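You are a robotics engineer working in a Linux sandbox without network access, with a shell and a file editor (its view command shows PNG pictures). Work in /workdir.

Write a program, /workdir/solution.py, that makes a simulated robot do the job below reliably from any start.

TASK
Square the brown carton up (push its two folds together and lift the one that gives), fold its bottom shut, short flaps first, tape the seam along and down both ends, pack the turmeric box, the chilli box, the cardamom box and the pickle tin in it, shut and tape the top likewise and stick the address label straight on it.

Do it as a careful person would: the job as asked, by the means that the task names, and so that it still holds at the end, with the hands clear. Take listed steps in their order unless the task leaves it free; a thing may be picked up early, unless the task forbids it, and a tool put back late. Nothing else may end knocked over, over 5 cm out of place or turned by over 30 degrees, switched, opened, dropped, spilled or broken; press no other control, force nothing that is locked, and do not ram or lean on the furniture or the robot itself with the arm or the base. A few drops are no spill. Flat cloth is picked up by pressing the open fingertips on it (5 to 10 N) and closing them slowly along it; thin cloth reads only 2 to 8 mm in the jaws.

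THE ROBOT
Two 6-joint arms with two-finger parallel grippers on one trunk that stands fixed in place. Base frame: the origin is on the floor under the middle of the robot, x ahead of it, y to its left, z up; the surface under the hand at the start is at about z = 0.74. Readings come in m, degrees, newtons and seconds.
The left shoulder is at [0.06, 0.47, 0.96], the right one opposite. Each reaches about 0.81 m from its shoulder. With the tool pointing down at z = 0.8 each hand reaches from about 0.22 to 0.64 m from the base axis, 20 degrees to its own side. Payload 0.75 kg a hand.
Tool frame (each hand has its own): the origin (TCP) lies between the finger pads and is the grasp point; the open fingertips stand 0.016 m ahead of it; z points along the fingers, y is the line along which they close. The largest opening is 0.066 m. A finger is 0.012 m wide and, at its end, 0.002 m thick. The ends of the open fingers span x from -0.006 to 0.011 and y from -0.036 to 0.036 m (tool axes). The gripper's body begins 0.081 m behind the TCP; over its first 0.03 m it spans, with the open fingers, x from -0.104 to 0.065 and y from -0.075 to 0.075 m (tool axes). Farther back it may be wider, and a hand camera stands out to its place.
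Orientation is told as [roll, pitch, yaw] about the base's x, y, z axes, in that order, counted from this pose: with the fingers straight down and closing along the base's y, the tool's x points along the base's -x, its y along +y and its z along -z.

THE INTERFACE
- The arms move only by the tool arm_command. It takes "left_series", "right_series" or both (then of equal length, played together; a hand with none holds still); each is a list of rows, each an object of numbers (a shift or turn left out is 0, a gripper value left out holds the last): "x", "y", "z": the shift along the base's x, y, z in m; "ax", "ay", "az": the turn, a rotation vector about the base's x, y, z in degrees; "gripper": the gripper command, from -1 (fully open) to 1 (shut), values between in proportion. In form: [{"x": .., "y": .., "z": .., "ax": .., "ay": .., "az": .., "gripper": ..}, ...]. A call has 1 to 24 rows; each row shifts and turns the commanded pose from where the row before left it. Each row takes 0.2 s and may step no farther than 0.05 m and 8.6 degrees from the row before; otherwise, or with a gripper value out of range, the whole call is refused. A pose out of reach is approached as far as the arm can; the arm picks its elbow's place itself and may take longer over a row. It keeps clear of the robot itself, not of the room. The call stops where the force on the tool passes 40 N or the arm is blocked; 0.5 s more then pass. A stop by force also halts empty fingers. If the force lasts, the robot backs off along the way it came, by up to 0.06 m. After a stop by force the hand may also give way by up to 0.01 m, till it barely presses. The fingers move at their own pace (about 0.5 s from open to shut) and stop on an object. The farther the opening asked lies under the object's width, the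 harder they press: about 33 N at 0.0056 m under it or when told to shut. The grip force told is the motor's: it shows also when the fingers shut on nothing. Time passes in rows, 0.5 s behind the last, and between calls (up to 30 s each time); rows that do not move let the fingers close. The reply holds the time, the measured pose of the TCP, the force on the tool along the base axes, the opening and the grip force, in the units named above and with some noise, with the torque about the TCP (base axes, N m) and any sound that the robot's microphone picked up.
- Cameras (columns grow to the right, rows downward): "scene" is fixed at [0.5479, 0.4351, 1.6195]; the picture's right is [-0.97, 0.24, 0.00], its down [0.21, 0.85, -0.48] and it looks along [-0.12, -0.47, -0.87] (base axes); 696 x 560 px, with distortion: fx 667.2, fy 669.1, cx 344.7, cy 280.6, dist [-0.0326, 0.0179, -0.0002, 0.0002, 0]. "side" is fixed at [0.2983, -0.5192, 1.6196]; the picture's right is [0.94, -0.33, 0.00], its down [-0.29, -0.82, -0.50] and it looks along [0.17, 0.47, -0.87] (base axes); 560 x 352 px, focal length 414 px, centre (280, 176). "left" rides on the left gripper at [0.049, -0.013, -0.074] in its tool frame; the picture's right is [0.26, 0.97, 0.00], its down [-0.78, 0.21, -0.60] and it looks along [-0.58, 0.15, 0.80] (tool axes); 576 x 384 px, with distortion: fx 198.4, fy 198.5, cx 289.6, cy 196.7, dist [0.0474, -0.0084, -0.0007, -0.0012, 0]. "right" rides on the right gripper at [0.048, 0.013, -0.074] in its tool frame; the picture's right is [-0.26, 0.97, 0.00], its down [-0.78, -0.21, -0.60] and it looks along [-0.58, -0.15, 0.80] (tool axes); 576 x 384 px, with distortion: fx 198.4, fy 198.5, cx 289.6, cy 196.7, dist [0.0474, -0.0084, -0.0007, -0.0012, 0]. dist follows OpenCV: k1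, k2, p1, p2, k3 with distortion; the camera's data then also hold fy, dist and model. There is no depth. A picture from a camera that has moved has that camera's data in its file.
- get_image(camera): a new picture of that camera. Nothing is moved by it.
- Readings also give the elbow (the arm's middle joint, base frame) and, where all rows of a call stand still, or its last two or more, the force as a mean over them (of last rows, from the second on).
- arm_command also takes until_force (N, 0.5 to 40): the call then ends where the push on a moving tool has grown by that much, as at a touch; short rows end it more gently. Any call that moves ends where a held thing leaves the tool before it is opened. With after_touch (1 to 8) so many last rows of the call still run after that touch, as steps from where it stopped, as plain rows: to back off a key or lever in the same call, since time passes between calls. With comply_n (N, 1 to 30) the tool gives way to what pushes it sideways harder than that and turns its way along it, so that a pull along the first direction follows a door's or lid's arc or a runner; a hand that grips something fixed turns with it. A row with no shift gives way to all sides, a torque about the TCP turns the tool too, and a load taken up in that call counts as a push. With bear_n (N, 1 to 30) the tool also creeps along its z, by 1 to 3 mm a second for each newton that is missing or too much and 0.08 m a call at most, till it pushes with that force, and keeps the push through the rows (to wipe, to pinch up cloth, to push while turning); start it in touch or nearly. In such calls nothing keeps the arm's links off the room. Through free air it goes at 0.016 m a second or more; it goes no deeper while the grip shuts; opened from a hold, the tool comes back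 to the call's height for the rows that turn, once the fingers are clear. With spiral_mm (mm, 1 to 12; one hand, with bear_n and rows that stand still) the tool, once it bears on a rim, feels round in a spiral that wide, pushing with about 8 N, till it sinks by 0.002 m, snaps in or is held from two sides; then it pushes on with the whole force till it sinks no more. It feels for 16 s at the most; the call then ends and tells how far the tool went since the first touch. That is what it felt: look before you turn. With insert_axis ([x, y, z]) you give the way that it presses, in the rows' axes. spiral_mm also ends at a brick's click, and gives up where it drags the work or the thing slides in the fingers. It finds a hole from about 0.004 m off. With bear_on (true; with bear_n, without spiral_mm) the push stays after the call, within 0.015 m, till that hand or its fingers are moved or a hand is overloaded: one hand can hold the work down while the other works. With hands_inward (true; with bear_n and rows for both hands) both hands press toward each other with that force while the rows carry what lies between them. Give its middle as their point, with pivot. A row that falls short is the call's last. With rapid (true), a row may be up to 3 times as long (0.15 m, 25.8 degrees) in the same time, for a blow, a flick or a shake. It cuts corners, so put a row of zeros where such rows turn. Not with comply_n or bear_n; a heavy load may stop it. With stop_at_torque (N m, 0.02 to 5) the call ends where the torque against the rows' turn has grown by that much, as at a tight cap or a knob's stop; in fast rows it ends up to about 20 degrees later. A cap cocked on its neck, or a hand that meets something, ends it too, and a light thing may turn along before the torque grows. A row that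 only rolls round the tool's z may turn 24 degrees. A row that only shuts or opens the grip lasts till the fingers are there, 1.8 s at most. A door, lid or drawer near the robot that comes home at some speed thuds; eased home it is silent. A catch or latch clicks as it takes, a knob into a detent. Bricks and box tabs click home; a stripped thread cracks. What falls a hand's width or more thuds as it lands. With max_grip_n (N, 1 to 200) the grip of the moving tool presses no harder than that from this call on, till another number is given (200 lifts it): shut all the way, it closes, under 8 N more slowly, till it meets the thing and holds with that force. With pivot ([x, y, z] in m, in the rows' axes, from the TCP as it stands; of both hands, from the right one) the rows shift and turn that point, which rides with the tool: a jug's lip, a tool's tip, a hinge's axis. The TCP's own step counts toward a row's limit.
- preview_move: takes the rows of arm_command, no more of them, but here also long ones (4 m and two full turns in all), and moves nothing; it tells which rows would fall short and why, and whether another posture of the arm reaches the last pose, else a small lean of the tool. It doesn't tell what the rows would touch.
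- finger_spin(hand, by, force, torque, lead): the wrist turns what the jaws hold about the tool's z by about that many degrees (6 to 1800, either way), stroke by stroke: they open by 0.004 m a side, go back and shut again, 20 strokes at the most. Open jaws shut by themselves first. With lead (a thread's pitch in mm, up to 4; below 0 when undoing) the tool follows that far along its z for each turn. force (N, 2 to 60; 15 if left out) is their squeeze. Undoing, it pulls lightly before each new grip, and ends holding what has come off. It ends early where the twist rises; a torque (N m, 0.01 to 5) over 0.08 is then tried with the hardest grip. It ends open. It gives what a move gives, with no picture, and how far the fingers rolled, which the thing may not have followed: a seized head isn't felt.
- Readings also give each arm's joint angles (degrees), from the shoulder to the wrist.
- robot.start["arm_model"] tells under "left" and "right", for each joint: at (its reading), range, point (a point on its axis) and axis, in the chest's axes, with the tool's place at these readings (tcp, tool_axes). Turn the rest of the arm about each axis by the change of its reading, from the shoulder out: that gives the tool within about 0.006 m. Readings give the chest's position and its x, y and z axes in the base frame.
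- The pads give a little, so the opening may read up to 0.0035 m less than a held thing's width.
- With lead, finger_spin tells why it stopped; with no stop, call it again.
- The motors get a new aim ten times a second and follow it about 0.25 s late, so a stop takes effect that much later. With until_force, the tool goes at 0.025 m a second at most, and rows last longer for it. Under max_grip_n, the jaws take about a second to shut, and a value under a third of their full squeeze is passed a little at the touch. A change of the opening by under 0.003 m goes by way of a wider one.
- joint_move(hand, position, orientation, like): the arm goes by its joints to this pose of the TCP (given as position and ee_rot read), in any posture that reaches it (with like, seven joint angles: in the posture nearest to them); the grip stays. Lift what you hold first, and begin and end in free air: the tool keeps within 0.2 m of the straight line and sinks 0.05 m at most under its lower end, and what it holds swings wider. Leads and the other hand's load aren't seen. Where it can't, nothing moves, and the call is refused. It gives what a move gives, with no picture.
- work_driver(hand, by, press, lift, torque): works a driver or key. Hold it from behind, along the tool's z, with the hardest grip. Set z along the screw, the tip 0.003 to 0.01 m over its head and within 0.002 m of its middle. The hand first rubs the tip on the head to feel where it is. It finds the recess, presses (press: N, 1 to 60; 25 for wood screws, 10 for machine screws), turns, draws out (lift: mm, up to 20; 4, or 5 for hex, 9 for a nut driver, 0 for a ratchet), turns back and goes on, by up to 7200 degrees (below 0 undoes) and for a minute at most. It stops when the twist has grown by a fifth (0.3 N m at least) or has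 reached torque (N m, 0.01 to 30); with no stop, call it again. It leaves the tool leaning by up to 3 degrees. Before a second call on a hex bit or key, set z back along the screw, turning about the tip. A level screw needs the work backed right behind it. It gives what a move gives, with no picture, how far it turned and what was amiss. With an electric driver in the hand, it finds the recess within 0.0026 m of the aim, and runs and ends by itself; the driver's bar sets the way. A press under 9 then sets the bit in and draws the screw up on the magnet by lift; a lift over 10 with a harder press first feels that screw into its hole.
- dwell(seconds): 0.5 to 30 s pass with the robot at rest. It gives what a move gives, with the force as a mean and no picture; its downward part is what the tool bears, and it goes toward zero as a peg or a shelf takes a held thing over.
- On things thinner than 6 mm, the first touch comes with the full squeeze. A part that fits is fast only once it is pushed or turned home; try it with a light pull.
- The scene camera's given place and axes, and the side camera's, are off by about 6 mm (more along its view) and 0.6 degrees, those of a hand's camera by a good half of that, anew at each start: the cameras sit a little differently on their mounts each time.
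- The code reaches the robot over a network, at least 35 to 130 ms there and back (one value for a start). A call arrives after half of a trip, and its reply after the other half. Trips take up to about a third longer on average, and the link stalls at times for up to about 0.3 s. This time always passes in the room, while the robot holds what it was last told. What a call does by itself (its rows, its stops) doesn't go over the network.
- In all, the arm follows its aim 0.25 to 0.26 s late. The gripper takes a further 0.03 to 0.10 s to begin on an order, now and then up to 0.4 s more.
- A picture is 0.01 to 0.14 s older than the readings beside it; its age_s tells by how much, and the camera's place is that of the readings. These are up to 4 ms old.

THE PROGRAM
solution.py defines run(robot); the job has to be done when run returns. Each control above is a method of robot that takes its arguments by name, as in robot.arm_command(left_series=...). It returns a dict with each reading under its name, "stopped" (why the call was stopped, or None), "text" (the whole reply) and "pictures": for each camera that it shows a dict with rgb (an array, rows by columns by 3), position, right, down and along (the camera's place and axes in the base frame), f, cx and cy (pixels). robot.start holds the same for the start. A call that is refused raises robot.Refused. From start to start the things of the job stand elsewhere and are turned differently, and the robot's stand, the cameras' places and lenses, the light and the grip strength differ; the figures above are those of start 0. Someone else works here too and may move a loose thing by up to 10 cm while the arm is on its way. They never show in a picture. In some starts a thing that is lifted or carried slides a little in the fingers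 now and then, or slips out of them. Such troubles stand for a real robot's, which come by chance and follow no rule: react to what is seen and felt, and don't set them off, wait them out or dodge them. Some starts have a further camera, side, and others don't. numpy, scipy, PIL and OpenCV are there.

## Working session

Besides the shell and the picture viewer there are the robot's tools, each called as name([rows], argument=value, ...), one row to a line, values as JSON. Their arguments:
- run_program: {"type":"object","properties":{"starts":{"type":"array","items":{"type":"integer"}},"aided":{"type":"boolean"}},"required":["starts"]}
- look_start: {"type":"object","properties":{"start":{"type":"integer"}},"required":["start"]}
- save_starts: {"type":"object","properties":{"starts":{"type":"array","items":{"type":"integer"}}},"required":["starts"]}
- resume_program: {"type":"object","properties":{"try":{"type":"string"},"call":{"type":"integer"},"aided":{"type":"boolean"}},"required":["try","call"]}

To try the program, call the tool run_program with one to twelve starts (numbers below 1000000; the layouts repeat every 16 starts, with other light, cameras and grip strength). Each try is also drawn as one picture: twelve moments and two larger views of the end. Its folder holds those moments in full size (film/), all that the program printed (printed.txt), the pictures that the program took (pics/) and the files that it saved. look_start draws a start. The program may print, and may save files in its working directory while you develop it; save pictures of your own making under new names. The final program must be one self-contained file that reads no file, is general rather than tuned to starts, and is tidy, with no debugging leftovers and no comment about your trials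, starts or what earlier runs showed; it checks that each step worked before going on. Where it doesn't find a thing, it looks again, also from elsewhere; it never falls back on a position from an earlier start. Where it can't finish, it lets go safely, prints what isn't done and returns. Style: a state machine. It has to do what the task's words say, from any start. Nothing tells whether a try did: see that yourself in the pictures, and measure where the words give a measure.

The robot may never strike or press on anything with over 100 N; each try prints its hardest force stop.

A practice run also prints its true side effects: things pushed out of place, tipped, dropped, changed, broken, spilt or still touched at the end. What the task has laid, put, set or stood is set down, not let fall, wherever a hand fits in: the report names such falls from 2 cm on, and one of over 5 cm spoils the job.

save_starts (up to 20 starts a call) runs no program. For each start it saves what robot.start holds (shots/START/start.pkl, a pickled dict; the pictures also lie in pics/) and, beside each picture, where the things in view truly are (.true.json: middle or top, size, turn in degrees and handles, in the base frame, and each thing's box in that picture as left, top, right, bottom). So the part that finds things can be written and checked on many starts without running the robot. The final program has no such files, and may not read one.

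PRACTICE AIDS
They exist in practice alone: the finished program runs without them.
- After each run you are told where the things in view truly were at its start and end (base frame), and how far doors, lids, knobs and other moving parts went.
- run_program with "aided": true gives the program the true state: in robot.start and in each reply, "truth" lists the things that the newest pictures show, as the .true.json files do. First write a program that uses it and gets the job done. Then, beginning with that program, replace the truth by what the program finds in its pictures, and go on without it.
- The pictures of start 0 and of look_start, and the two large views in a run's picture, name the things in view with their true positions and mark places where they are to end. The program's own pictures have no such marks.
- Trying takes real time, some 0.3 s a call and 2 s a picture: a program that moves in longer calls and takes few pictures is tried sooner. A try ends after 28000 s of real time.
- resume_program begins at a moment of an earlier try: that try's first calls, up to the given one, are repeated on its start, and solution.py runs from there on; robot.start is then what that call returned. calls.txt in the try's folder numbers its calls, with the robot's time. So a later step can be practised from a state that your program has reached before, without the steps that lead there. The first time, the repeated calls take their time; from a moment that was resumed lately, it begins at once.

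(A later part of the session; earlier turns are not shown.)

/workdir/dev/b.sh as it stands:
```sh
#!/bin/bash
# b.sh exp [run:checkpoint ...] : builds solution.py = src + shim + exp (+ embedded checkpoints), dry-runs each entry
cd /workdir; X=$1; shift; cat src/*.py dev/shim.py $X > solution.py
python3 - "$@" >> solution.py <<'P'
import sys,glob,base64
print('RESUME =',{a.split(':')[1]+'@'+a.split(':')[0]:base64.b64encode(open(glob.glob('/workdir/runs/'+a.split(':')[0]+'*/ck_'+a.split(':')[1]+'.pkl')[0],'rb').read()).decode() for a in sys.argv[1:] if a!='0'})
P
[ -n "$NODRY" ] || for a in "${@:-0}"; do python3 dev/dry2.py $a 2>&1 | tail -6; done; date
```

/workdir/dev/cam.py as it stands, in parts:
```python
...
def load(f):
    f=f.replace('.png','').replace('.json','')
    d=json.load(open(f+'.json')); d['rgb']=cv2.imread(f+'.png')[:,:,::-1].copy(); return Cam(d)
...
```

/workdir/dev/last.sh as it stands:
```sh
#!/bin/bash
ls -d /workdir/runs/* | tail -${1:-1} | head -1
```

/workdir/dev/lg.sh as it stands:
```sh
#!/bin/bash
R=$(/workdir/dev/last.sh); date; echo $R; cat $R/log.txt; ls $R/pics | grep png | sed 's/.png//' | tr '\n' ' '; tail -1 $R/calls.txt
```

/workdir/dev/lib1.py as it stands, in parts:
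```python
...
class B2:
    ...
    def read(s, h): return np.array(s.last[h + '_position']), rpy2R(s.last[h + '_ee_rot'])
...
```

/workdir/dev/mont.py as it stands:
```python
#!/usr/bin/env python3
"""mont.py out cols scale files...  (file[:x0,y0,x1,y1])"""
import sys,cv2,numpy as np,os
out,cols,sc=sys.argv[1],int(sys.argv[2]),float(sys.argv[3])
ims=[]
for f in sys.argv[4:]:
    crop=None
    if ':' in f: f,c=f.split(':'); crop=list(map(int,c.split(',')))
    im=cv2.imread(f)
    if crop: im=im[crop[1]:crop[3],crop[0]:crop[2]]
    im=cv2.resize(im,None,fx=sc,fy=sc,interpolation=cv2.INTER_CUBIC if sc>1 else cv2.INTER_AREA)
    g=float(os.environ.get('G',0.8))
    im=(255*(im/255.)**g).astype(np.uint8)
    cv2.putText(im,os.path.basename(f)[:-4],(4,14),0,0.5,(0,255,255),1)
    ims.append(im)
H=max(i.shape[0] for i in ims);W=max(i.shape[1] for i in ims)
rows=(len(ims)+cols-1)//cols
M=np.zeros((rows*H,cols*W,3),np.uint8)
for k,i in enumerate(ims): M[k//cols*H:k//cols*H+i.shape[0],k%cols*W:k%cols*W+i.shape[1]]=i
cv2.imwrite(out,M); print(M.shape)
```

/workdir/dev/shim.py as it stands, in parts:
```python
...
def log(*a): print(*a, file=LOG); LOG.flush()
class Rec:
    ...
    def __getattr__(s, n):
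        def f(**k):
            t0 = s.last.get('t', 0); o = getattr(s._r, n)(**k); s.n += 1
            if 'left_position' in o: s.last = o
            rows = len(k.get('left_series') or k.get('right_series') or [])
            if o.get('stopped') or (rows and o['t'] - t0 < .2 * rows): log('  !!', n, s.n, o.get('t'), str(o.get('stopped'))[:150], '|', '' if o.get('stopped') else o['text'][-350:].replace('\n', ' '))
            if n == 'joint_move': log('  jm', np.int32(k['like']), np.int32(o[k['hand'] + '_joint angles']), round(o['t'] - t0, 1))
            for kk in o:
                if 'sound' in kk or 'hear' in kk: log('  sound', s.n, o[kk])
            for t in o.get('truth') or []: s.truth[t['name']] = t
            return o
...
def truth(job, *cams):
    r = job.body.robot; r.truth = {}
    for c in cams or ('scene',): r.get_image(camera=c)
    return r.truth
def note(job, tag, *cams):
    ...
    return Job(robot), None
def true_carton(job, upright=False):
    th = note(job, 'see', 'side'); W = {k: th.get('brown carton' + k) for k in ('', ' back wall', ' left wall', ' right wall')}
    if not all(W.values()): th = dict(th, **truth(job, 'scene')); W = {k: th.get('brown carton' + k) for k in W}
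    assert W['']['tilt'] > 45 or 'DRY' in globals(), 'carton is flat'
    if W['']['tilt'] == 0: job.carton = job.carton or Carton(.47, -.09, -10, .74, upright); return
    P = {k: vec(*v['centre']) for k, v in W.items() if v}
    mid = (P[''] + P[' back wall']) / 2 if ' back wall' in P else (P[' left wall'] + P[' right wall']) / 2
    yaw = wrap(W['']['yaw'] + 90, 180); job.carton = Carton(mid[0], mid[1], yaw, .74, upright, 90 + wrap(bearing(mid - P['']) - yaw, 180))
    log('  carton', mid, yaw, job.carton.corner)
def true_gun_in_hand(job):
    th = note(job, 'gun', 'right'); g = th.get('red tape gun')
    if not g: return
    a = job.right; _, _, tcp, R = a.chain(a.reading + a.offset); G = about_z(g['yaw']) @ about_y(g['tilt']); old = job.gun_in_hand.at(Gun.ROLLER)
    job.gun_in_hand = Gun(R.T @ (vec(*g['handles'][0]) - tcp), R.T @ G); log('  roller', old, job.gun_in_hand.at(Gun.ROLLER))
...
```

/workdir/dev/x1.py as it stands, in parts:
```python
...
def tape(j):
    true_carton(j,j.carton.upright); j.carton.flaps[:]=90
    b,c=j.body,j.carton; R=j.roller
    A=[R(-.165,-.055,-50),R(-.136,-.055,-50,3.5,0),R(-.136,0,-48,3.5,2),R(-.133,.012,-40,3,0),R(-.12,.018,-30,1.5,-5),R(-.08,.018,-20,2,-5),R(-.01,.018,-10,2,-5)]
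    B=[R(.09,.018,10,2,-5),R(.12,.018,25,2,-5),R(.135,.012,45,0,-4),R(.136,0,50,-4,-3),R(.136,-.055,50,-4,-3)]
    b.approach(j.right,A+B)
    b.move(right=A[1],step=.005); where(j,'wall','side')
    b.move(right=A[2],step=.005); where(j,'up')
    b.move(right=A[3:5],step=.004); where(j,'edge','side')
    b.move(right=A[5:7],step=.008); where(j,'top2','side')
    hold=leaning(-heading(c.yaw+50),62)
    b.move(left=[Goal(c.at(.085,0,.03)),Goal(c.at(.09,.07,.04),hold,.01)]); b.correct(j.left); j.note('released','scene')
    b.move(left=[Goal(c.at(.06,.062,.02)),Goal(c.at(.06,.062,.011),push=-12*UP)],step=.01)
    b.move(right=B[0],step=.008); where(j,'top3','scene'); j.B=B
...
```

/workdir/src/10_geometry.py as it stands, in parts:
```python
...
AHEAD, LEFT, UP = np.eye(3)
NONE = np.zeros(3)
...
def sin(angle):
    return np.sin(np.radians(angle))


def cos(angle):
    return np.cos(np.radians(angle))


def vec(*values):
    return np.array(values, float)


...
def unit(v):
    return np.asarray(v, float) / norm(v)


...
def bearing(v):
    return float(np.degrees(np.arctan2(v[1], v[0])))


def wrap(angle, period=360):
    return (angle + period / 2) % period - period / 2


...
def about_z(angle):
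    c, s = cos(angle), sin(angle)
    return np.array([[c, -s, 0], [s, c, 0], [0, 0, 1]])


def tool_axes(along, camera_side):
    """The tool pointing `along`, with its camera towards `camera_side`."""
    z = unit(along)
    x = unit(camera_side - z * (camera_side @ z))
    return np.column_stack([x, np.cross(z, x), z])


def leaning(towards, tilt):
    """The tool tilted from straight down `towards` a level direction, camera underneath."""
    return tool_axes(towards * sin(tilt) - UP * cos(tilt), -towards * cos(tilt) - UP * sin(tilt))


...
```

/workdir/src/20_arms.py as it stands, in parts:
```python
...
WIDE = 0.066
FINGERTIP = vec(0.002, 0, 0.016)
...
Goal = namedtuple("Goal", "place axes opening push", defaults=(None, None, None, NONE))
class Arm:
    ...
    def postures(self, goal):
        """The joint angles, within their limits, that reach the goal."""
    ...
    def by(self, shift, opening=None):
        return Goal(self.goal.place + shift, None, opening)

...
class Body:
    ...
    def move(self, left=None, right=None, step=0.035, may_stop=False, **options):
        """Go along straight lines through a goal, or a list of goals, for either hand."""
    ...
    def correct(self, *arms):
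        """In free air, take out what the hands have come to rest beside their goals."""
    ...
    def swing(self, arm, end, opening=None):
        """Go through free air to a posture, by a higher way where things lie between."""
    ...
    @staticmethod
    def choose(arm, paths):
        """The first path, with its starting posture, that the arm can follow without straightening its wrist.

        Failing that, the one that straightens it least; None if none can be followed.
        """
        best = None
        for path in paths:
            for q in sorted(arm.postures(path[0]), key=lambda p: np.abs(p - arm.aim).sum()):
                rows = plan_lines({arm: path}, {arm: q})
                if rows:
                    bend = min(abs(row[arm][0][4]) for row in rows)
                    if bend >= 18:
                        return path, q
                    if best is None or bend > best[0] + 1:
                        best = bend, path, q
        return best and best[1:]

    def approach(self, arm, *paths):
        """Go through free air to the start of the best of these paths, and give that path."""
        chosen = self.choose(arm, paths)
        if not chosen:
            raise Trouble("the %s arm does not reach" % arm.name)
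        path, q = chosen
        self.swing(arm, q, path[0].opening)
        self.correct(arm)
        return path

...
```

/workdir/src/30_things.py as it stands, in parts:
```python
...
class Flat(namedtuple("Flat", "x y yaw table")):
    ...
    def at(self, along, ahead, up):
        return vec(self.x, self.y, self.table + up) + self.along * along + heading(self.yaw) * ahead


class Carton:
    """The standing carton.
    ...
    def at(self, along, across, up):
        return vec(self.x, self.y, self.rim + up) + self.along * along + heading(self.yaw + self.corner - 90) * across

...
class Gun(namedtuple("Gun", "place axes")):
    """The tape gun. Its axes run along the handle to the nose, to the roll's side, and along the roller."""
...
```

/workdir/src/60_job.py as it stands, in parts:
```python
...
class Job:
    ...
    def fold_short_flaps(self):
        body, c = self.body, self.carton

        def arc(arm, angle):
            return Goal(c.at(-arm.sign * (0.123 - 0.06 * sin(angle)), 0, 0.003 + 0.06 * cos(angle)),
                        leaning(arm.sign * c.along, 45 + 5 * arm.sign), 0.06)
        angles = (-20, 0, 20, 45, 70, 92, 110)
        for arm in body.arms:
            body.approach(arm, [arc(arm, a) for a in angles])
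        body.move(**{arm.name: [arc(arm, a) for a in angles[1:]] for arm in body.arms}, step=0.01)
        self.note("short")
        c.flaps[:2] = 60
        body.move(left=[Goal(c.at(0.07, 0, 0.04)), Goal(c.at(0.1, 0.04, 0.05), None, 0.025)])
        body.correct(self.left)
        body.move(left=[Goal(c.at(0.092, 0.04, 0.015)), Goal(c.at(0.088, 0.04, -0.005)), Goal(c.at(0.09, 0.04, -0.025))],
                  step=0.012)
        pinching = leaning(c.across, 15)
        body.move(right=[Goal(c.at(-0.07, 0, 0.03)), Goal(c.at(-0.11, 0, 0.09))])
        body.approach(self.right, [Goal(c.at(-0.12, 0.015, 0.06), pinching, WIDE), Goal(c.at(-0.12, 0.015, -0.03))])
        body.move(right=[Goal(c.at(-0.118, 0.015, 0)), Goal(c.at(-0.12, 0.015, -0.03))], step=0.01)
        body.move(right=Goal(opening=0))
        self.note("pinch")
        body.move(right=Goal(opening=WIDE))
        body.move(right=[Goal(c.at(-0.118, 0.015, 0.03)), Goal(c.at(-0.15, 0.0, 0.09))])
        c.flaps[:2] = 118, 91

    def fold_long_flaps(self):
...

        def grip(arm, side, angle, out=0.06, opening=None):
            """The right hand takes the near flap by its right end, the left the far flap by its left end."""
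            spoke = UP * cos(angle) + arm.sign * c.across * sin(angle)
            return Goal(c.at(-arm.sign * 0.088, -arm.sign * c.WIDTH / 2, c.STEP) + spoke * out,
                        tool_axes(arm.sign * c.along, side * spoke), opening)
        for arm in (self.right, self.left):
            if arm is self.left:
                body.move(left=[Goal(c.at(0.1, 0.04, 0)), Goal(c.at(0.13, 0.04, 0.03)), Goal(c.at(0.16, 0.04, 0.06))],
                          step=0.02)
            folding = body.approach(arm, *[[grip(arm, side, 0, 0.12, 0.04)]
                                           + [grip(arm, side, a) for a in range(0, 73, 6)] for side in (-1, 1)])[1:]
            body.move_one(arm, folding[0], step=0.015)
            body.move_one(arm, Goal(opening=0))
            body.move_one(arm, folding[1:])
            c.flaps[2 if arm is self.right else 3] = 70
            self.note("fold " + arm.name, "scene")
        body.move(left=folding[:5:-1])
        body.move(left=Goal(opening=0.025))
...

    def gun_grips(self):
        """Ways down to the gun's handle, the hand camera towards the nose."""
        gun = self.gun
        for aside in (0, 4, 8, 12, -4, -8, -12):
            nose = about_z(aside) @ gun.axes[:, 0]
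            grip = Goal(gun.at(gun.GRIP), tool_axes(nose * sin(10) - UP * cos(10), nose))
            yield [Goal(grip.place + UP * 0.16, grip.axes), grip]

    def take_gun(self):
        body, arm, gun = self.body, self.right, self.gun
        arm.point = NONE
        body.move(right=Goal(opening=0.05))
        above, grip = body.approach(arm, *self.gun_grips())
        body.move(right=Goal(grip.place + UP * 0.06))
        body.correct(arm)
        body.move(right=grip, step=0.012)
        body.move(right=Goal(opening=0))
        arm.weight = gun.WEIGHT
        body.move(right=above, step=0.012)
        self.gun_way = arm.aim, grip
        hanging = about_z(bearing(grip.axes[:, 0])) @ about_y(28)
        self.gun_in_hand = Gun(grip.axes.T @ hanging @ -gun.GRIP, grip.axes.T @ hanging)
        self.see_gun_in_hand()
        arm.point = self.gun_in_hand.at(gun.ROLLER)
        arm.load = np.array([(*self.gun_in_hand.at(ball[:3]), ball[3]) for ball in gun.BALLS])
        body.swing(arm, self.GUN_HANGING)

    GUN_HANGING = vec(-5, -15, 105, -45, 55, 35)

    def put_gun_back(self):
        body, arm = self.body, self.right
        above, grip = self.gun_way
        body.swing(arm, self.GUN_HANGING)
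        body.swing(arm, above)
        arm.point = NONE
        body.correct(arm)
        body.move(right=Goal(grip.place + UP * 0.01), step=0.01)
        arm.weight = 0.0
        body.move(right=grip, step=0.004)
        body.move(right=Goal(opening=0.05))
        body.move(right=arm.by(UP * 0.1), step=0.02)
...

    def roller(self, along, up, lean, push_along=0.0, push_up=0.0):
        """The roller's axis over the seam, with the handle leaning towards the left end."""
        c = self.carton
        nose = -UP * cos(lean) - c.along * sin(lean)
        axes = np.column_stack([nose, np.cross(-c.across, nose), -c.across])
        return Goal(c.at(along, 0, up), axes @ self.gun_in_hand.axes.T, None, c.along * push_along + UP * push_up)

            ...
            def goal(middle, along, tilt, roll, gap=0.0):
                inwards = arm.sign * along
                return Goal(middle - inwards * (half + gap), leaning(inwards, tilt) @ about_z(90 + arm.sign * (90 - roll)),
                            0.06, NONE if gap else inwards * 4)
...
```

```bash
cd /workdir
python3 - <<'E'
s=open('dev/shim.py').read()
i=s.index("def true_carton"); k=s.index("def true_gun_in_hand")
s=s[:i]+'''def true_carton(job, upright=False):
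    th = note(job, 'see', 'side'); K = ('', ' back wall', ' left wall', ' right wall'); W = {k: th.get('brown carton' + k) for k in K}
    if not (W[''] and W[' back wall']): th = dict(th, **truth(job, 'scene')); W = {k: th.get('brown carton' + k) for k in W}
    assert W['']['tilt'] > 45 or 'DRY' in globals(), 'carton is flat'
    c = job.carton = job.carton or Carton(.47, -.09, -10, .74, upright)
    if W['']['tilt'] == 0: return
    P = {k: vec(*v['centre']) for k, v in W.items() if v}
    mid = (P[''] + P[' back wall']) / 2 if ' back wall' in P else (P[' left wall'] + P[' right wall']) / 2
    c.x, c.y = mid[:2]; c.yaw = wrap(W['']['yaw'] + 90, 180); c.corner = 90 + wrap(bearing(mid - P['']) - c.yaw, 180)
    log('  carton', mid, c.yaw, c.corner)
Job.see_carton = true_carton
'''+s[k:]
s=s.replace("log('  sound', s.n, o[kk])","log('  sound', kk, s.n + CALL0, o[kk])")
open('dev/shim.py','w').write(s)
s=open('src/60_job.py').read()
i=s.index("        body.move(left=[Goal(c.at(0.07, 0, 0.04))"); k=s.index("        body.move(right=[Goal(c.at(-0.118, 0.015, 0)),")
s=s[:i]+'''        body.move(left=[Goal(c.at(0.07, 0, 0.04)), Goal(c.at(0.11, 0.04, 0.06), None, 0.025)],
                  right=[Goal(c.at(-0.07, 0, 0.04)), Goal(c.at(-0.11, 0, 0.09))], step=0.02)
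        self.see_carton()
        body.move(left=Goal(c.at(0.107, 0.04, 0.03)))
        body.correct(self.left)
        body.move(left=[Goal(c.at(0.105, 0.04, 0.006)), Goal(c.at(0.105, 0.04, -0.002), push=-UP * 9)], step=0.01)
        pinching = leaning(c.across, 15)
        body.approach(self.right, [Goal(c.at(-0.12, 0.015, 0.06), pinching, WIDE), Goal(c.at(-0.12, 0.015, -0.03))])
'''+s[k:]
s=s.replace('''                body.move(left=[Goal(c.at(0.1, 0.04, 0)), Goal(c.at(0.13, 0.04, 0.03)), Goal(c.at(0.16, 0.04, 0.06))],
                          step=0.02)
''','''                body.move(left=[arm.by(UP * 0.025), Goal(c.at(0.16, 0.04, 0.06))], step=0.02)
            self.see_carton()
''')
i=s.index("    def gun_grips"); k=s.index("    def roller(")
s=s[:i]+'''    def gun_grips(self):
        """Ways down to the gun's handle and up again with its nose trailing on the table."""
        gun = self.gun
        for aside in (0, 4, 8, 12, 16):
            nose, place = about_z(aside) @ gun.axes[:, 0], gun.at(gun.GRIP)
            inwards = (self.right.shoulder - place) * vec(1, 1, 0)
            inwards -= unit(inwards) * 0.35
            path = [Goal(place + inwards * a / 50 + UP * (0.195 * sin(a) - 0.022 * (1 - cos(a))),
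                         about_z(a / 3) @ tool_axes(-nose * sin(a) - UP * cos(a), nose)) for a in (0, 15, 30, 50)]
            yield [Goal(place + UP * 0.07, path[0].axes, 0.05)] + path + [Goal(path[-1].place + UP * 0.06)]

    def take_gun(self):
        body, arm, gun = self.body, self.right, self.gun
        arm.point = NONE
        path = body.approach(arm, *self.gun_grips(), fitting=lambda q: q[4] > 0 and q[5] > 0)
        body.move(right=path[1], step=0.012)
        body.move(right=Goal(opening=0))
        arm.weight = gun.WEIGHT / 2
        body.move(right=path[2:], step=0.02)
        arm.weight = gun.WEIGHT
        self.gun_way = arm.aim, path
        self.gun_in_hand = Gun(gun.GRIP * vec(-1, 1, 1), np.diag([1.0, -1, -1]))
        self.see_gun_in_hand()
        arm.point = self.gun_in_hand.at(gun.ROLLER)
        arm.load = np.array([(*self.gun_in_hand.at(ball[:3]), ball[3]) for ball in gun.BALLS])
        for q in self.GUN_HANGING:
            body.swing(arm, q)

    GUN_HANGING = vec(10, -10, 105, -70, 70, 80), vec(0, -15, 115, -70, -30, 70)

    def put_gun_back(self):
        body, arm = self.body, self.right
        above, path = self.gun_way
        for q in self.GUN_HANGING[::-1] + (above,):
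            body.swing(arm, q)
        arm.point = NONE
        body.correct(arm)
        body.move(right=[goal._replace(place=goal.place + UP * 0.01) for goal in path[-2:0:-1]], step=0.015)
        arm.weight = 0.0
        body.move(right=path[1], step=0.004)
        body.move(right=Goal(opening=0.05))
        body.move(right=path[0], step=0.02)
        arm.point, arm.load = FINGERTIP, arm.load[:0]

'''+s[k:]
open('src/60_job.py','w').write(s)
s=open('src/20_arms.py').read()
s=s.replace("def choose(arm, paths):","def choose(arm, paths, fitting=np.any):").replace("for q in sorted(arm.postures(path[0]), key","for q in sorted(filter(fitting, arm.postures(path[0])), key").replace("def approach(self, arm, *paths):","def approach(self, arm, *paths, fitting=np.any):").replace("self.choose(arm, paths)","self.choose(arm, paths, fitting)")
open('src/20_arms.py','w').write(s)
s=open('dev/x1.py').read()
i=s.index("    A=[R("); k=s.index("    b.approach(j.right,A+B)")
s=s[:i]+'''    A=[R(-.165,-.055,-30),R(-.136,-.055,-30,6,0),R(-.136,-.004,-30,6,1),R(-.133,.01,-30,4,-3),R(-.12,.018,-25,2,-7),R(-.08,.018,-20,2,-7),R(-.01,.018,-10,2,-7)]
    B=[R(.09,.018,0,2,-7),R(.122,.018,10,2,-7),R(.135,.012,45,0,-4),R(.136,0,50,-6,-2),R(.136,-.058,50,-6,-2)]
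'''+s[k:]
open('dev/x1.py','w').write(s)
E
dev/b.sh dev/x1.py 040:placed; grep -v sound /tmp/dry/log.txt | cut -c1-150 | tail -70 | head -50
```

```text
resume 040:placed call 41
dry ok, t 321.9
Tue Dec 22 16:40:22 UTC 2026
* creased call 88 t 158.5  | carton [0.446, -0.085, 0.742] y-90.0 t0
   l [ 0.387 -0.027  0.968] e [ 1  2 -7] [0 0 1] F [ 2 -7 -4] q [ 52  27 112  -6 -46 -28] w 0.025
   r [ 0.44  -0.294  0.936] e [ 2  2 -9] [ 0  1 -1] F [-14   0   1] q [  0  45  84  66 114 -57] w 0.0
  jm [ 32  -2   0 107  -5  11 -13] [ 32  -2   0 107  -5  11 -13] 2.0
* straddle call 96 t 174.7  | carton [0.446, -0.085, 0.742] y-90.0 t0
   l [ 0.379 -0.124  0.927] e [ -1  -1 -19] [1 1 0] F [ 2 -7 -4] q [60 41 58  2 42  1] w 0.066
   r [ 0.44  -0.294  0.936] e [ 2  2 -9] [ 0  1 -1] F [-14   0   1] q [  0  45  84  66 114 -57] w 0.0
* held call 100 t 179.1  | carton [0.446, -0.085, 0.742] y-90.0 t0
   l [ 0.378 -0.124  0.892] e [ -1  -1 -19] [1 1 0] F [ 2 -7 -4] q [60 43 62  2 37  1] w 0.066
   r [ 0.461 -0.337  0.937] e [ 2 -1 -9] [ 0  2 -1] F [-14   0   1] q [ -5  48  77  65 119 -54] w 0.012
== checkpoint held call 101 t 180.1
* gun call 107 t 196.1  | carton [0.446, -0.085, 0.742] y-90.0 t0
   l [ 0.378 -0.124  0.892] e [ -1  -1 -19] [1 1 0] F [ 2 -7 -4] q [60 43 62  2 37  1] w 0.066
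   r [ 0.407 -0.528  0.969] e [2 2 5] [0 0 0] F [-14   0   1] q [  2  29  78 -25 119 156] w 0.0
  jm [  2 -13   0 112 -73 -10  75] [  2 -13   0 112 -73 -10  75] 2.0
== checkpoint gun call 112 t 206.3
* see call 113 t 206.3  | carton [0.446, -0.085, 0.742] y-90.0 t0
   l [ 0.378 -0.124  0.892] e [ -1  -1 -19] [1 1 0] F [ 2 -7 -4] q [60 43 62  2 37  1] w 0.066
   r [ 0.49  -0.343  1.03 ] e [0 0 0] [0 0 0] F [-14   0   1] q [  1 -14 114 -73 -27  73] w 0.0
* wall 118 cmd [-0.136  0.    -0.055] kin [-0.098 -0.    -0.047]  w 0.0 F [  6 -12   1] q [ -3  11 127 -47 -56  64]
* up 119 cmd [-0.136 -0.    -0.004] kin [-0.098  0.004  0.013]  w 0.0 F [  6 -12   1] q [ -3   3 124 -52 -49  74]
* edge 121 cmd [-0.12  -0.     0.018] kin [-0.116 -0.006  0.001]  w 0.0 F [  6 -12   1] q [  0  -2 126 -51 -40  64]
* top2 123 cmd [-0.01  -0.     0.018] kin [-0.004 -0.008  0.005]  w 0.0 F [  6 -12   1] q [ 30 -12 132  -1 -25  11]
* released call 127 t 226.9  | carton [0.446, -0.085, 0.742] y-90.0 t0
   l [ 0.434 -0.075  0.95 ] e [  3  -2 -13] [1 1 0] F [ 2 -7 -4] q [ 39  46  56  66  62 -86] w 0.01
   r [ 0.411 -0.201  0.928] e [-10   2 -13] [-1  1  1] F [-14   0   1] q [ 30 -12 132  -1 -25  11] w 0.0
* top3 130 cmd [ 0.09  -0.     0.018] kin [ 0.101 -0.007 -0.003]  w 0.0 F [  6 -12   1] q [ 58  -5 124  47 -35 -38]
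== checkpoint top call 131 t 233.7
*  133 cmd [ 0.122 -0.     0.018] kin [ 0.136 -0.008 -0.003]  w 0.0 F [  6 -12   1] q [ 68   0 116  59 -42 -57]
   room 0.014697437394939287
*  135 cmd [0.135 0.    0.012] kin [ 0.139 -0.002 -0.005]  w 0.0 F [  6 -12   1] q [ 81  19  99  67 -55 -96]
   room 0.01726853363699936
*  137 cmd [ 0.136  0.    -0.   ] kin [ 0.097  0.008 -0.002]  w 0.0 F [  6 -12   1] q [  79   22   98   66  -59 -103]
   room 0.019639330182098028
*  139 cmd [ 0.136 -0.    -0.058] kin [ 0.093  0.004 -0.066]  w 0.0 F [  6 -12   1] q [ 79  29 101  62 -62 -94]
   room 0.009426165311797324
*  141 cmd [ 0.14  -0.    -0.058] kin [ 0.138 -0.001 -0.056]  w 0.0 F [  6 -12   1] q [ 80  21 106  60 -59 -79]
   room 0.008050065305230378
*  143 cmd [ 0.15  -0.    -0.062] kin [ 0.146  0.    -0.061]  w 0.0 F [  6 -12   1] q [ 77  16 111  57 -57 -65]
   room 0.002683440582510691
*  145 cmd [ 0.16   0.    -0.066] kin [ 0.157  0.001 -0.065]  w 0.0 F [  6 -12   1] q [ 73  13 116  54 -55 -50]
   room -0.0008837627763212258
*  147 cmd [ 0.17  0.   -0.07] kin [ 0.17   0.002 -0.077]  w 0.0 F [  6 -12   1] q [ 75  16 113  55 -56 -51]
   room 0.0024614810746919243
*  149 cmd [ 0.19 -0.   -0.07] kin [ 0.19   0.002 -0.077]  w 0.0 F [  6 -12   1] q [ 77  18 110  58 -57 -53]
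   room 0.009365389084936993
* away 151 cmd [0.19 0.   0.05] kin [ 0.189 -0.     0.057]  w 0.0 F [  6 -12   1] q [ 79   8  96  73 -50 -85]
== checkpoint cut call 154 t 259.9
  jm [  4 -13   0 110 -73   6  76] [  4 -13   0 110 -73   6  76] 2.0
* free call 167 t 287.5  | carton [0.446, -0.085, 0.742] y-90.0 t0
```

resume_program(try="040_start0", call=41, aided=true)

```text
start 0: the program crashed; ended at 129 s after 26 calls; force stops 1, the hardest at 40 N; side effects: pa carton left bottom is still touched; pa carton front bottom is still touched; picture: runs/042_start0/film.png
truly, at the start (base frame, m): brown carton middle [0.446, -0.085, 0.742], turned -90.0 degrees; turmeric box middle [0.313, 0.108, 0.757], turned -90.0 degrees; brown carton inside top [0.401, -0.085, 0.828], turned -90.0 degrees; chilli box middle [0.371, 0.229, 0.757], turned -142.0 degrees; cardamom box middle [0.453, 0.101, 0.755], turned 70.0 degrees; pickle tin middle [0.473, 0.26, 0.761], turned 174.0 degrees; address label middle [0.566, 0.165, 0.815], turned -90.0 degrees; brown carton left bottom flap middle [0.356, -0.05, 0.749], turned to 0.0 degrees (shut 90.0, open 0.0); brown carton front bottom flap middle [0.352, -0.085, 0.742], turned to 0.0 degrees (shut 90.0, open 0.0); brown carton left wall middle [0.446, -0.05, 0.749], turned to 2.0 degrees (shut 90.0, open 0.0); brown carton back bottom flap middle [0.352, -0.255, 0.752], turned to 0.0 degrees (shut 90.0, open 0.0); brown carton back wall middle [0.446, -0.255, 0.752], turned to 178.0 degrees (shut 90.0, open 0.0); brown carton left top flap middle [0.536, -0.05, 0.749], turned to 0.0 degrees (shut 90.0, open 0.0); brown carton front top flap middle [0.54, -0.085, 0.742], turned to 0.0 degrees (shut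 90.0, open 0.0); brown carton back top flap middle [0.54, -0.255, 0.752], turned to 0.0 degrees (shut 90.0, open 0.0); label feeder middle [0.592, 0.165, 0.777], turned -90.0 degrees
truly, at the end (base frame, m): brown carton middle [0.344, -0.173, 0.889], turned -64.0 degrees; turmeric box middle [0.349, 0.232, 0.757], turned -24.0 degrees; brown carton inside top [0.426, -0.134, 0.925], turned -64.0 degrees; chilli box middle [0.366, 0.293, 0.757], turned 175.0 degrees; cardamom box middle [0.445, 0.253, 0.755], turned 73.0 degrees; pickle tin middle [0.48, 0.31, 0.761], turned 160.0 degrees; address label middle [0.566, 0.165, 0.815], turned -90.0 degrees; brown carton left bottom flap middle [0.386, -0.061, 0.901], turned to 126.4 degrees (shut 90.0, open 0.0); brown carton left wall middle [0.371, -0.029, 0.88], turned to 87.1 degrees (shut 90.0, open 0.0); brown carton right bottom flap middle [0.468, -0.214, 0.951], turned to 55.7 degrees (shut 90.0, open 0.0); brown carton front bottom flap middle [0.358, -0.166, 0.981], turned to 8.3 degrees (shut 90.0, open 0.0); brown carton back wall middle [0.503, -0.106, 0.872], turned to 92.9 degrees (shut 90.0, open 0.0); brown carton back bottom flap middle [0.512, -0.102, 0.965], turned to -0.5 degrees (shut 90.0, open 0.0); brown carton left top flap middle [0.364, -0.034, 0.791], turned to 1.3 degrees (shut 90.0, open 0.0); brown carton right wall middle [0.476, -0.249, 0.88], turned to 87.1 degrees (shut 90.0, open 0.0); brown carton back top flap middle [0.486, -0.114, 0.781], turned to 14.0 degrees (shut 90.0, open 0.0)
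truly, parts that move: brown carton left bottom flap turns from 90 (shut) to 0 (open) degrees: 0 at the start, 0 to 132.9 on the way, 126.4 at the end; brown carton front bottom flap turns from 90 (shut) to 0 (open) degrees: 0 at the start, -0.7 to 8.3 on the way, 8.3 at the end; brown carton left wall turns from 90 (shut) to 0 (open) degrees: 2 at the start, 2 to 101.6 on the way, 87.1 at the end; brown carton back bottom flap turns from 90 (shut) to 0 (open) degrees: 0 at the start, -0.5 to 0.2 on the way, -0.5 at the end; brown carton back wall turns from 90 (shut) to 0 (open) degrees: 178 at the start, 78.4 to 178 on the way, 92.9 at the end; brown carton left top flap turns from 90 (shut) to 0 (open) degrees: 0 at the start, -0.3 to 1.3 on the way, 1.3 at the end; brown carton front top flap turns from 90 (shut) to 0 (open) degrees: 0 at the start, 0 to 0.8 on the way, 0.8 at the end; brown carton back top flap turns from 90 (shut) to 0 (open) degrees: 0 at the start, 0 to 14.1 on the way, 14 at the end
Traceback (most recent call last):
  File "solution.py", line 865, in run
    f(j); j.body.move(right=Goal()); checkpoint(j,n)
    ~^^^
  File "solution.py", line 643, in fold_long_flaps
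    body.move_one(arm, folding[1:])
    ~~~~~~~~~~~~~^^^^^^^^^^^^^^^^^^
  File "solution.py", line 342, in move_one
    return self.move(**{arm.name: path}, **options)
           ~~~~~~~~~^^^^^^^^^^^^^^^^^^^^^^^^^^^^^^^
  File "solution.py", line 338, in move
    raise Trouble("a move was stopped")
<run_path>.Trouble: a move was stopped
```

```bash
cd /workdir && dev/lg.sh | cut -c1-190
```

```text
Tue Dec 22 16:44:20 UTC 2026
/workdir/runs/042_start0
  jm [ 43   5   0 106  17   7  -8] [ 43   6   0 106  16   7  -6] 1.3
* short call 50 t 100.5 
   l [ 0.385 -0.137  0.906] e [-1 -2  1] [-1  0  0] F [  6 -10   3] q [60 46 54  2 41  1] w 0.0599
   r [ 0.443 -0.25   0.907] e [-4  3  1] [0 0 0] F [1 2 7] q [  10   30   87   43   87 -119] w 0.0601
* see call 52 t 102.5  lbf=59 lw=90 rbf=55 | carton [0.343, -0.236, 0.876] y-63.0 t90
   l [ 0.4   -0.074  0.977] e [ 3 -1 -6] [0 0 0] F [  7 -11   1] q [55 32 64  6 46 -4] w 0.0253
   r [ 0.467 -0.29   1.01 ] e [-2  1 -3] [0 1 0] F [-11   0  -2] q [   5   27   71   42  104 -108] w 0.0601
  carton [ 0.4205 -0.1965  0.876 ] 27.0 90.00691218202626
* pinch call 59 t 115.1 
   l [ 0.402 -0.077  0.9  ] e [ -6   8 -21] [2 1 0] F [ 0 -1  4] q [55 38 68  8 38 -6] w 0.0249
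   r [ 0.489 -0.302  0.889] e [ 0 -5 -4] [ 0  0 -1] F [1 0 4] q [ 21  16 100  -1  51  -2] w 0.0
== checkpoint short call 62 t 118.4
* see call 63 t 118.4  lbf=124 lw=87 rbf=55 | carton [0.312, -0.184, 0.876] y-67.0 t90
   l [ 0.402 -0.076  0.899] e [ -7   9 -22] [2 1 0] F [0 0 3] q [55 38 68  8 39 -6] w 0.0249
   r [ 0.487 -0.33   1.014] e [-1  0  1] [1 0 0] F [ 0  0 -5] q [17  7 87  0 72 -6] w 0.0661
  carton [ 0.3935 -0.154   0.876 ] 23.0 87.20856833706259
  !! arm_command 26 129.4 stopped in row 12 (right hand): the force on the tool passed its limit at 40 N (the readings are from after the stop); the commanded pose is now the m | 
071_side 084_side 67 129.4 s arm_command
```

```bash
cd /workdir && R=runs/042_start0; ls $R/film; sed -n '50,62p' $R/calls.txt | tr '\n' ';'; python3 dev/mont.py v/a.png 2 3.5 $R/pics/{071,084}_side.png:130,50,380,290; grep -A3 -E "short call|pinch|fold right" runs/034*/log.txt | cut -c1-170
```

```text
00_57s.png
01_64s.png
02_70s.png
03_77s.png
04_82s.png
05_91s.png
06_97s.png
07_103s.png
08_110s.png
09_116s.png
10_124s.png
11_129s.png
50 100.5 s arm_command;51 102.5 s arm_command;52 102.6 s get_image;53 103.4 s arm_command;54 104.3 s arm_command;55 106.1 s arm_command;56 110.3 s arm_command;57 111.1 s arm_command;58 113.9 s arm_command;59 115.1 s arm_command;60 116.2 s arm_command;61 117.6 s arm_command;62 118.4 s arm_command;(840, 1750, 3)
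* short call 51 t 99.7 
   l [ 0.398 -0.111  0.909] e [ 1 -1  4] [-1  0  0] F [ 1 -2  6] q [ 55  42  60  15  41 -18] w 0.06
   r [ 0.44  -0.23   0.905] e [-3  4  0] [0 0 0] F [1 0 5] q [  12   27   93   47   79 -115] w 0.0599
* pinch call 58 t 117.9 
   l [ 0.421 -0.074  0.909] e [-4 -6 11] [-2 -1  0] F [ 1 -3  8] q [ 51  38  68  22  37 -28] w 0.0253
   r [ 0.472 -0.278  0.891] e [-2  0 -2] [0 0 0] F [-2  0  5] q [ 26  14 101  -5  51  10] w 0.0069
== checkpoint short call 61 t 121.5
* fold right call 67 t 134.5  fbf=68 lbf=127 lw=92 rbf=101 | carton [0.333, -0.197, 0.876] y-71.0 t90
   l [ 0.419 -0.074  0.907] e [-5 -6  9] [-1 -1  0] F [ 1 -2  6] q [ 51  38  69  22  37 -28] w 0.025
   r [ 0.428 -0.278  0.949] e [ 0 -1  3] [ 1 -1  0] F [-7  0  5] q [  0  38  96  71 108 -62] w 0.0024
  jm [ 43  23   0  82 -36  -9  35] [ 43  23   0  82 -38  -9  37] 1.2
```

View /workdir/v/a.png

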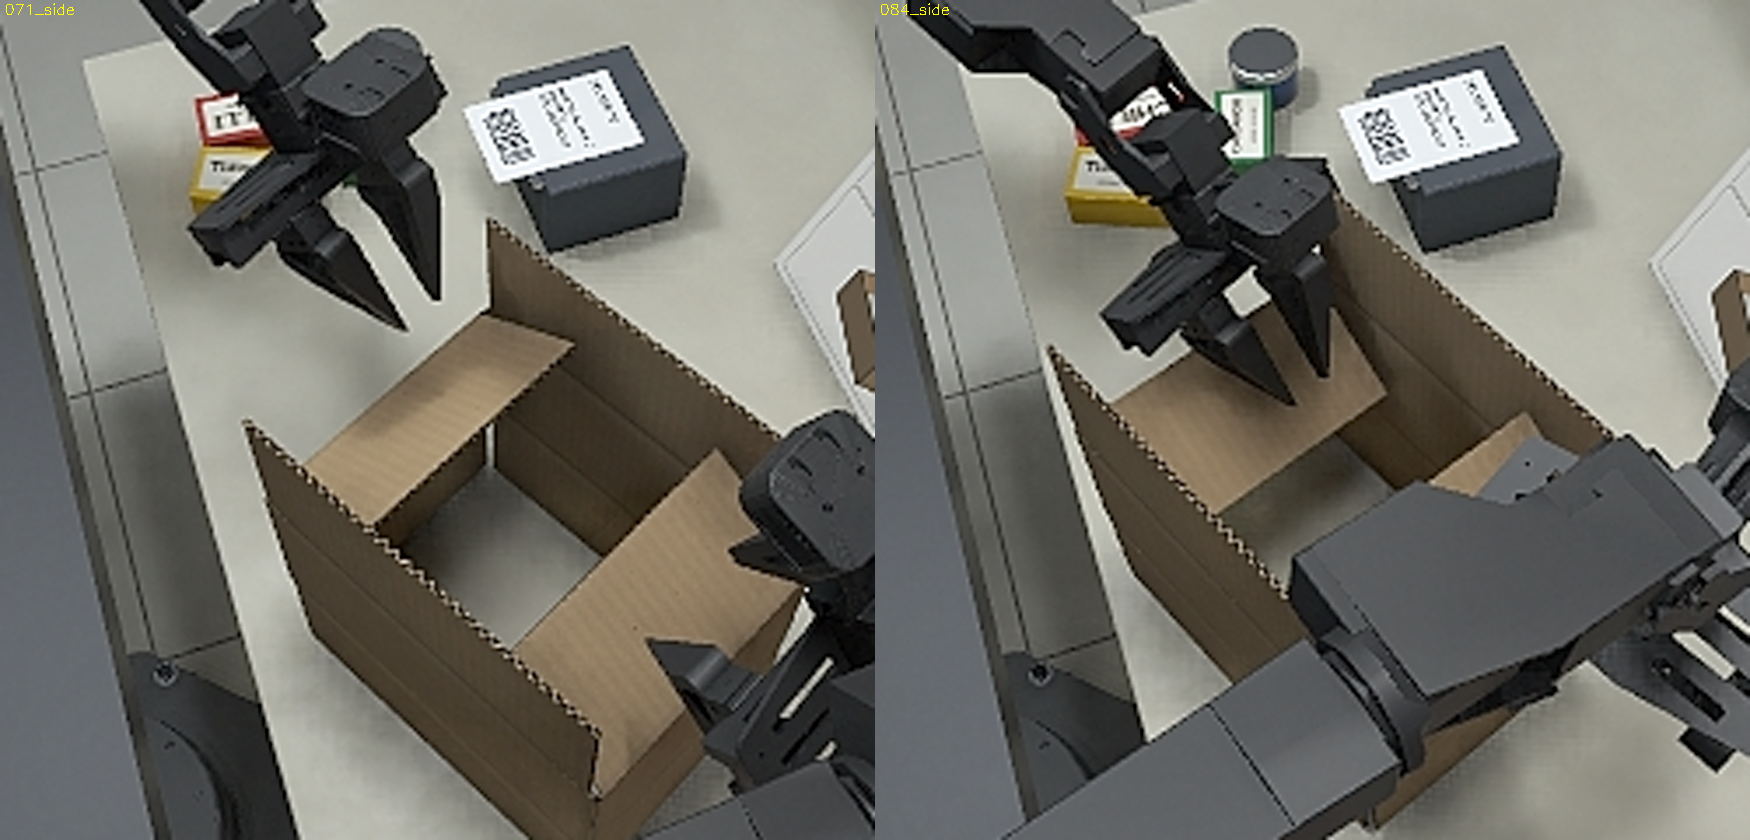

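View /workdir/runs/042_start0/film.png

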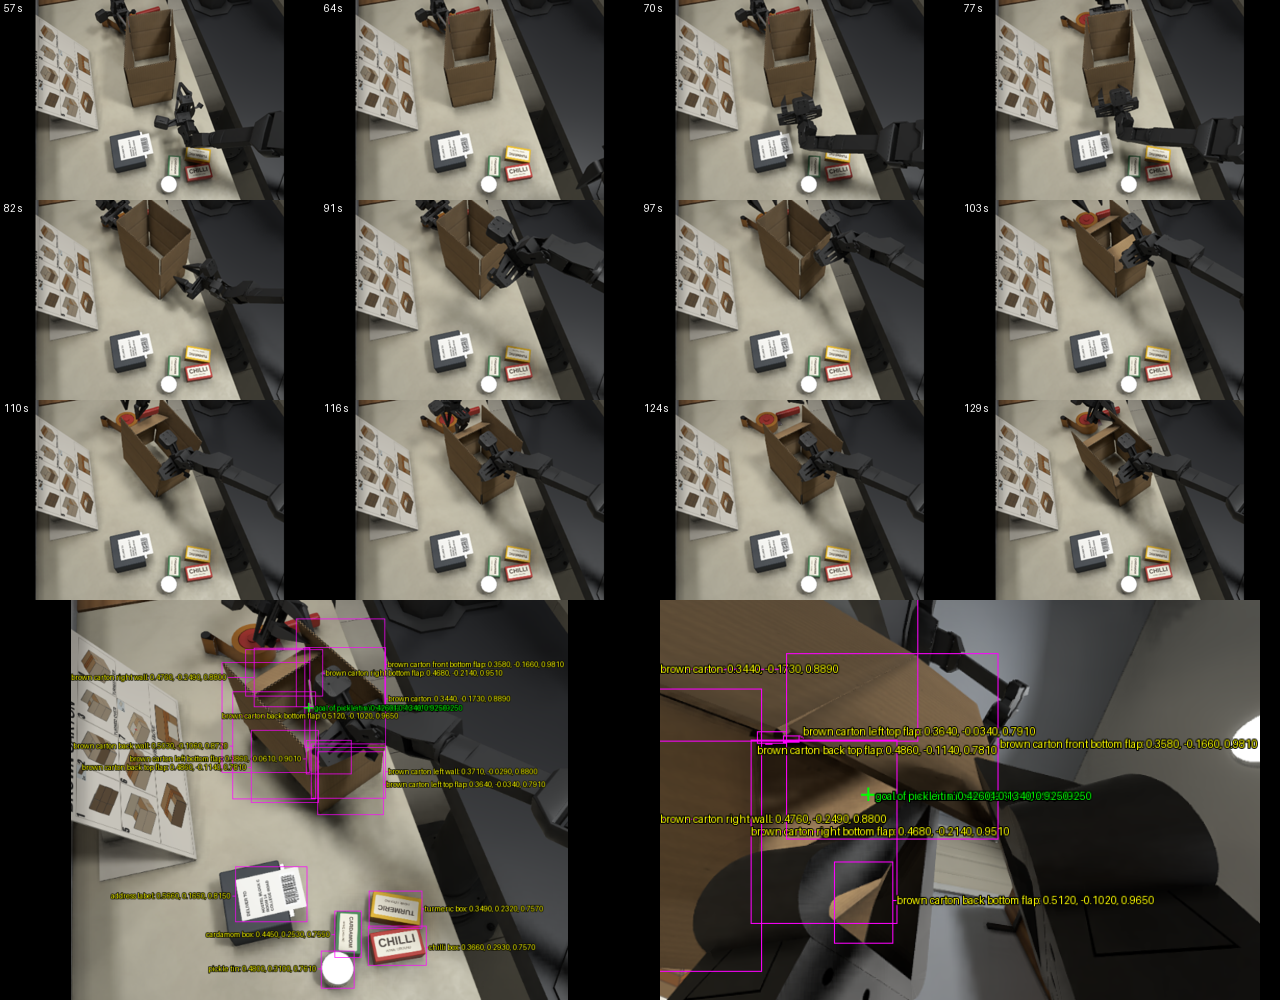

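```bash
cd /workdir; python3 - <<'E'
s=open('src/60_job.py').read()
i=s.index("        def arc(arm, angle):"); k=s.index("        pinching = leaning")
s=s[:i]+'''        def arc(arm, angle):
            return Goal(c.at(-arm.sign * (0.123 - 0.06 * sin(angle)), 0, 0.006 * sin(angle) + 0.06 * cos(angle)),
                        leaning(arm.sign * c.along, 62.5 - 12.5 * arm.sign), 0.06)
        angles = (-20, 0, 20, 45, 65, 82)
        for arm in body.arms:
            body.approach(arm, [arc(arm, a) for a in angles])
        body.move(**{arm.name: [arc(arm, a) for a in angles[1:]] for arm in body.arms}, step=0.01)
        self.note("short", "side")
        c.flaps[:2] = 90, 60
        body.move(left=[Goal(c.at(0.1, 0, 0.05)), Goal(c.at(0.1, 0.04, 0.05), None, 0.035), Goal(c.at(0.082, 0.04, 0.025)),
                        Goal(c.at(0.08, 0.04, 0.01)), Goal(c.at(0.08, 0.04, 0.01), push=-UP * 10)], step=0.012)
        body.move(right=[arc(self.right, 112), Goal(c.at(-0.07, 0, 0.04)), Goal(c.at(-0.11, 0, 0.09))], step=0.015)
        self.see_carton()
'''+s[k:]
open('src/60_job.py','w').write(s)
E
dev/b.sh dev/x1.py 040:placed; grep -v sound /tmp/dry/log.txt | cut -c1-150 | head -12
```

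```text
resume 040:placed call 41
dry ok, t 311.3
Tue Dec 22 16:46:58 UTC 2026
* short call 49 t 93.1  | carton [0.446, -0.085, 0.742] y-90.0 t0
   l [ 0.39  -0.14   0.934] e [ 4 -2 -3] [0 0 0] F [ 2 -7 -4] q [ 59  39  83   1 -14   2] w 0.06
   r [ 0.442 -0.248  0.934] e [-4  2 -3] [0 0 0] F [-14   0   1] q [  10   28   85   43   90 -116] w 0.06
* see call 52 t 100.7  | carton [0.446, -0.085, 0.742] y-90.0 t0
   l [ 0.408 -0.091  0.889] e [ -3   9 -44] [5 3 0] F [ 2 -7 -4] q [ 55  38  91 -11 -16  13] w 0.035
   r [ 0.469 -0.291  1.013] e [1 0 0] [0 0 0] F [-14   0   1] q [   5   27   70   42  104 -108] w 0.06
* pinch call 57 t 111.1 
   l [ 0.408 -0.091  0.889] e [ -3   9 -44] [5 3 0] F [ 2 -7 -4] q [ 55  38  91 -11 -16  13] w 0.035
   r [ 0.483 -0.292  0.893] e [-2 -1  0] [0 0 0] F [-14   0   1] q [23 15 99 -1 51 -3] w 0.0
== checkpoint short call 60 t 114.9
* see call 61 t 114.9  | carton [0.446, -0.085, 0.742] y-90.0 t0
   l [ 0.408 -0.091  0.889] e [ -3   9 -44] [5 3 0] F [ 2 -7 -4] q [ 55  38  91 -11 -16  13] w 0.035
```

```bash
cd /workdir && sed -i 's/62.5 - 12.5 \* arm.sign/63 - 13 * arm.sign/; s/push=-UP \* 10)/push=-UP * 7)/' src/60_job.py && sed -i 's/push=-12\*UP/push=-10*UP/' dev/x1.py && dev/b.sh dev/x1.py 040:placed
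```

```text
resume 040:placed call 41
dry ok, t 311.1
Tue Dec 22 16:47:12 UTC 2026
```

resume_program(try="040_start0", call=41, aided=true)

```text
start 0: the program crashed; ended at 259 s after 119 calls; force stops 0; side effects: none; picture: runs/043_start0/film.png
truly, at the start (base frame, m): brown carton middle [0.446, -0.085, 0.742], turned -90.0 degrees; turmeric box middle [0.313, 0.108, 0.757], turned -90.0 degrees; brown carton inside top [0.401, -0.085, 0.828], turned -90.0 degrees; chilli box middle [0.371, 0.229, 0.757], turned -142.0 degrees; cardamom box middle [0.453, 0.101, 0.755], turned 70.0 degrees; pickle tin middle [0.473, 0.26, 0.761], turned 174.0 degrees; address label middle [0.566, 0.165, 0.815], turned -90.0 degrees; brown carton left bottom flap middle [0.356, -0.05, 0.749], turned to 0.0 degrees (shut 90.0, open 0.0); brown carton front bottom flap middle [0.352, -0.085, 0.742], turned to 0.0 degrees (shut 90.0, open 0.0); brown carton left wall middle [0.446, -0.05, 0.749], turned to 2.0 degrees (shut 90.0, open 0.0); brown carton back bottom flap middle [0.352, -0.255, 0.752], turned to 0.0 degrees (shut 90.0, open 0.0); brown carton back wall middle [0.446, -0.255, 0.752], turned to 178.0 degrees (shut 90.0, open 0.0); brown carton left top flap middle [0.536, -0.05, 0.749], turned to 0.0 degrees (shut 90.0, open 0.0); brown carton front top flap middle [0.54, -0.085, 0.742], turned to 0.0 degrees (shut 90.0, open 0.0); brown carton back top flap middle [0.54, -0.255, 0.752], turned to 0.0 degrees (shut 90.0, open 0.0); label feeder middle [0.592, 0.165, 0.777], turned -90.0 degrees
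truly, at the end (base frame, m): brown carton middle [0.353, -0.039, 0.876], turned -77.0 degrees; turmeric box middle [0.349, 0.232, 0.757], turned -24.0 degrees; brown carton inside top [0.438, -0.02, 0.921], turned -77.0 degrees; chilli box middle [0.366, 0.293, 0.757], turned 175.0 degrees; cardamom box middle [0.445, 0.253, 0.755], turned 73.0 degrees; pickle tin middle [0.48, 0.31, 0.761], turned 160.0 degrees; address label middle [0.566, 0.165, 0.815], turned -90.0 degrees
truly, parts that move: brown carton left bottom flap turns from 90 (shut) to 0 (open) degrees: 0 at the start, 0 to 94.8 on the way, 87.6 at the end; brown carton front bottom flap turns from 90 (shut) to 0 (open) degrees: 0 at the start, -0.3 to 90.3 on the way, 52.1 at the end; brown carton left wall turns from 90 (shut) to 0 (open) degrees: 2 at the start, 2 to 97.9 on the way, 89.7 at the end; brown carton back bottom flap turns from 90 (shut) to 0 (open) degrees: 0 at the start, 0 to 90.3 on the way, 53.4 at the end; brown carton back wall turns from 90 (shut) to 0 (open) degrees: 178 at the start, 82.1 to 178 on the way, 90.3 at the end; brown carton left top flap turns from 90 (shut) to 0 (open) degrees: 0 at the start, -0.3 to 0 on the way, -0.2 at the end; brown carton front top flap turns from 90 (shut) to 0 (open) degrees: 0 at the start, 0 to 1 on the way, 0.7 at the end; brown carton back top flap turns from 90 (shut) to 0 (open) degrees: 0 at the start, -0.7 to 2.5 on the way, 1.1 at the end
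Traceback (most recent call last):
  File "solution.py", line 863, in run
    f(j); j.body.move(right=Goal()); checkpoint(j,n)
    ~^^^
  File "solution.py", line 854, in flip
    true_carton(j); j.carton.flaps[:]=90; j.turn_over(.44,-.22,-3); j.note('flipped','scene','side')
    ~~~~~~~~~~~^^^
  File "solution.py", line 806, in true_carton
    mid = (P[''] + P[' back wall']) / 2 if ' back wall' in P else (P[' left wall'] + P[' right wall']) / 2
                                                                   ~^^^^^^^^^^^^^^
KeyError: ' left wall'
```

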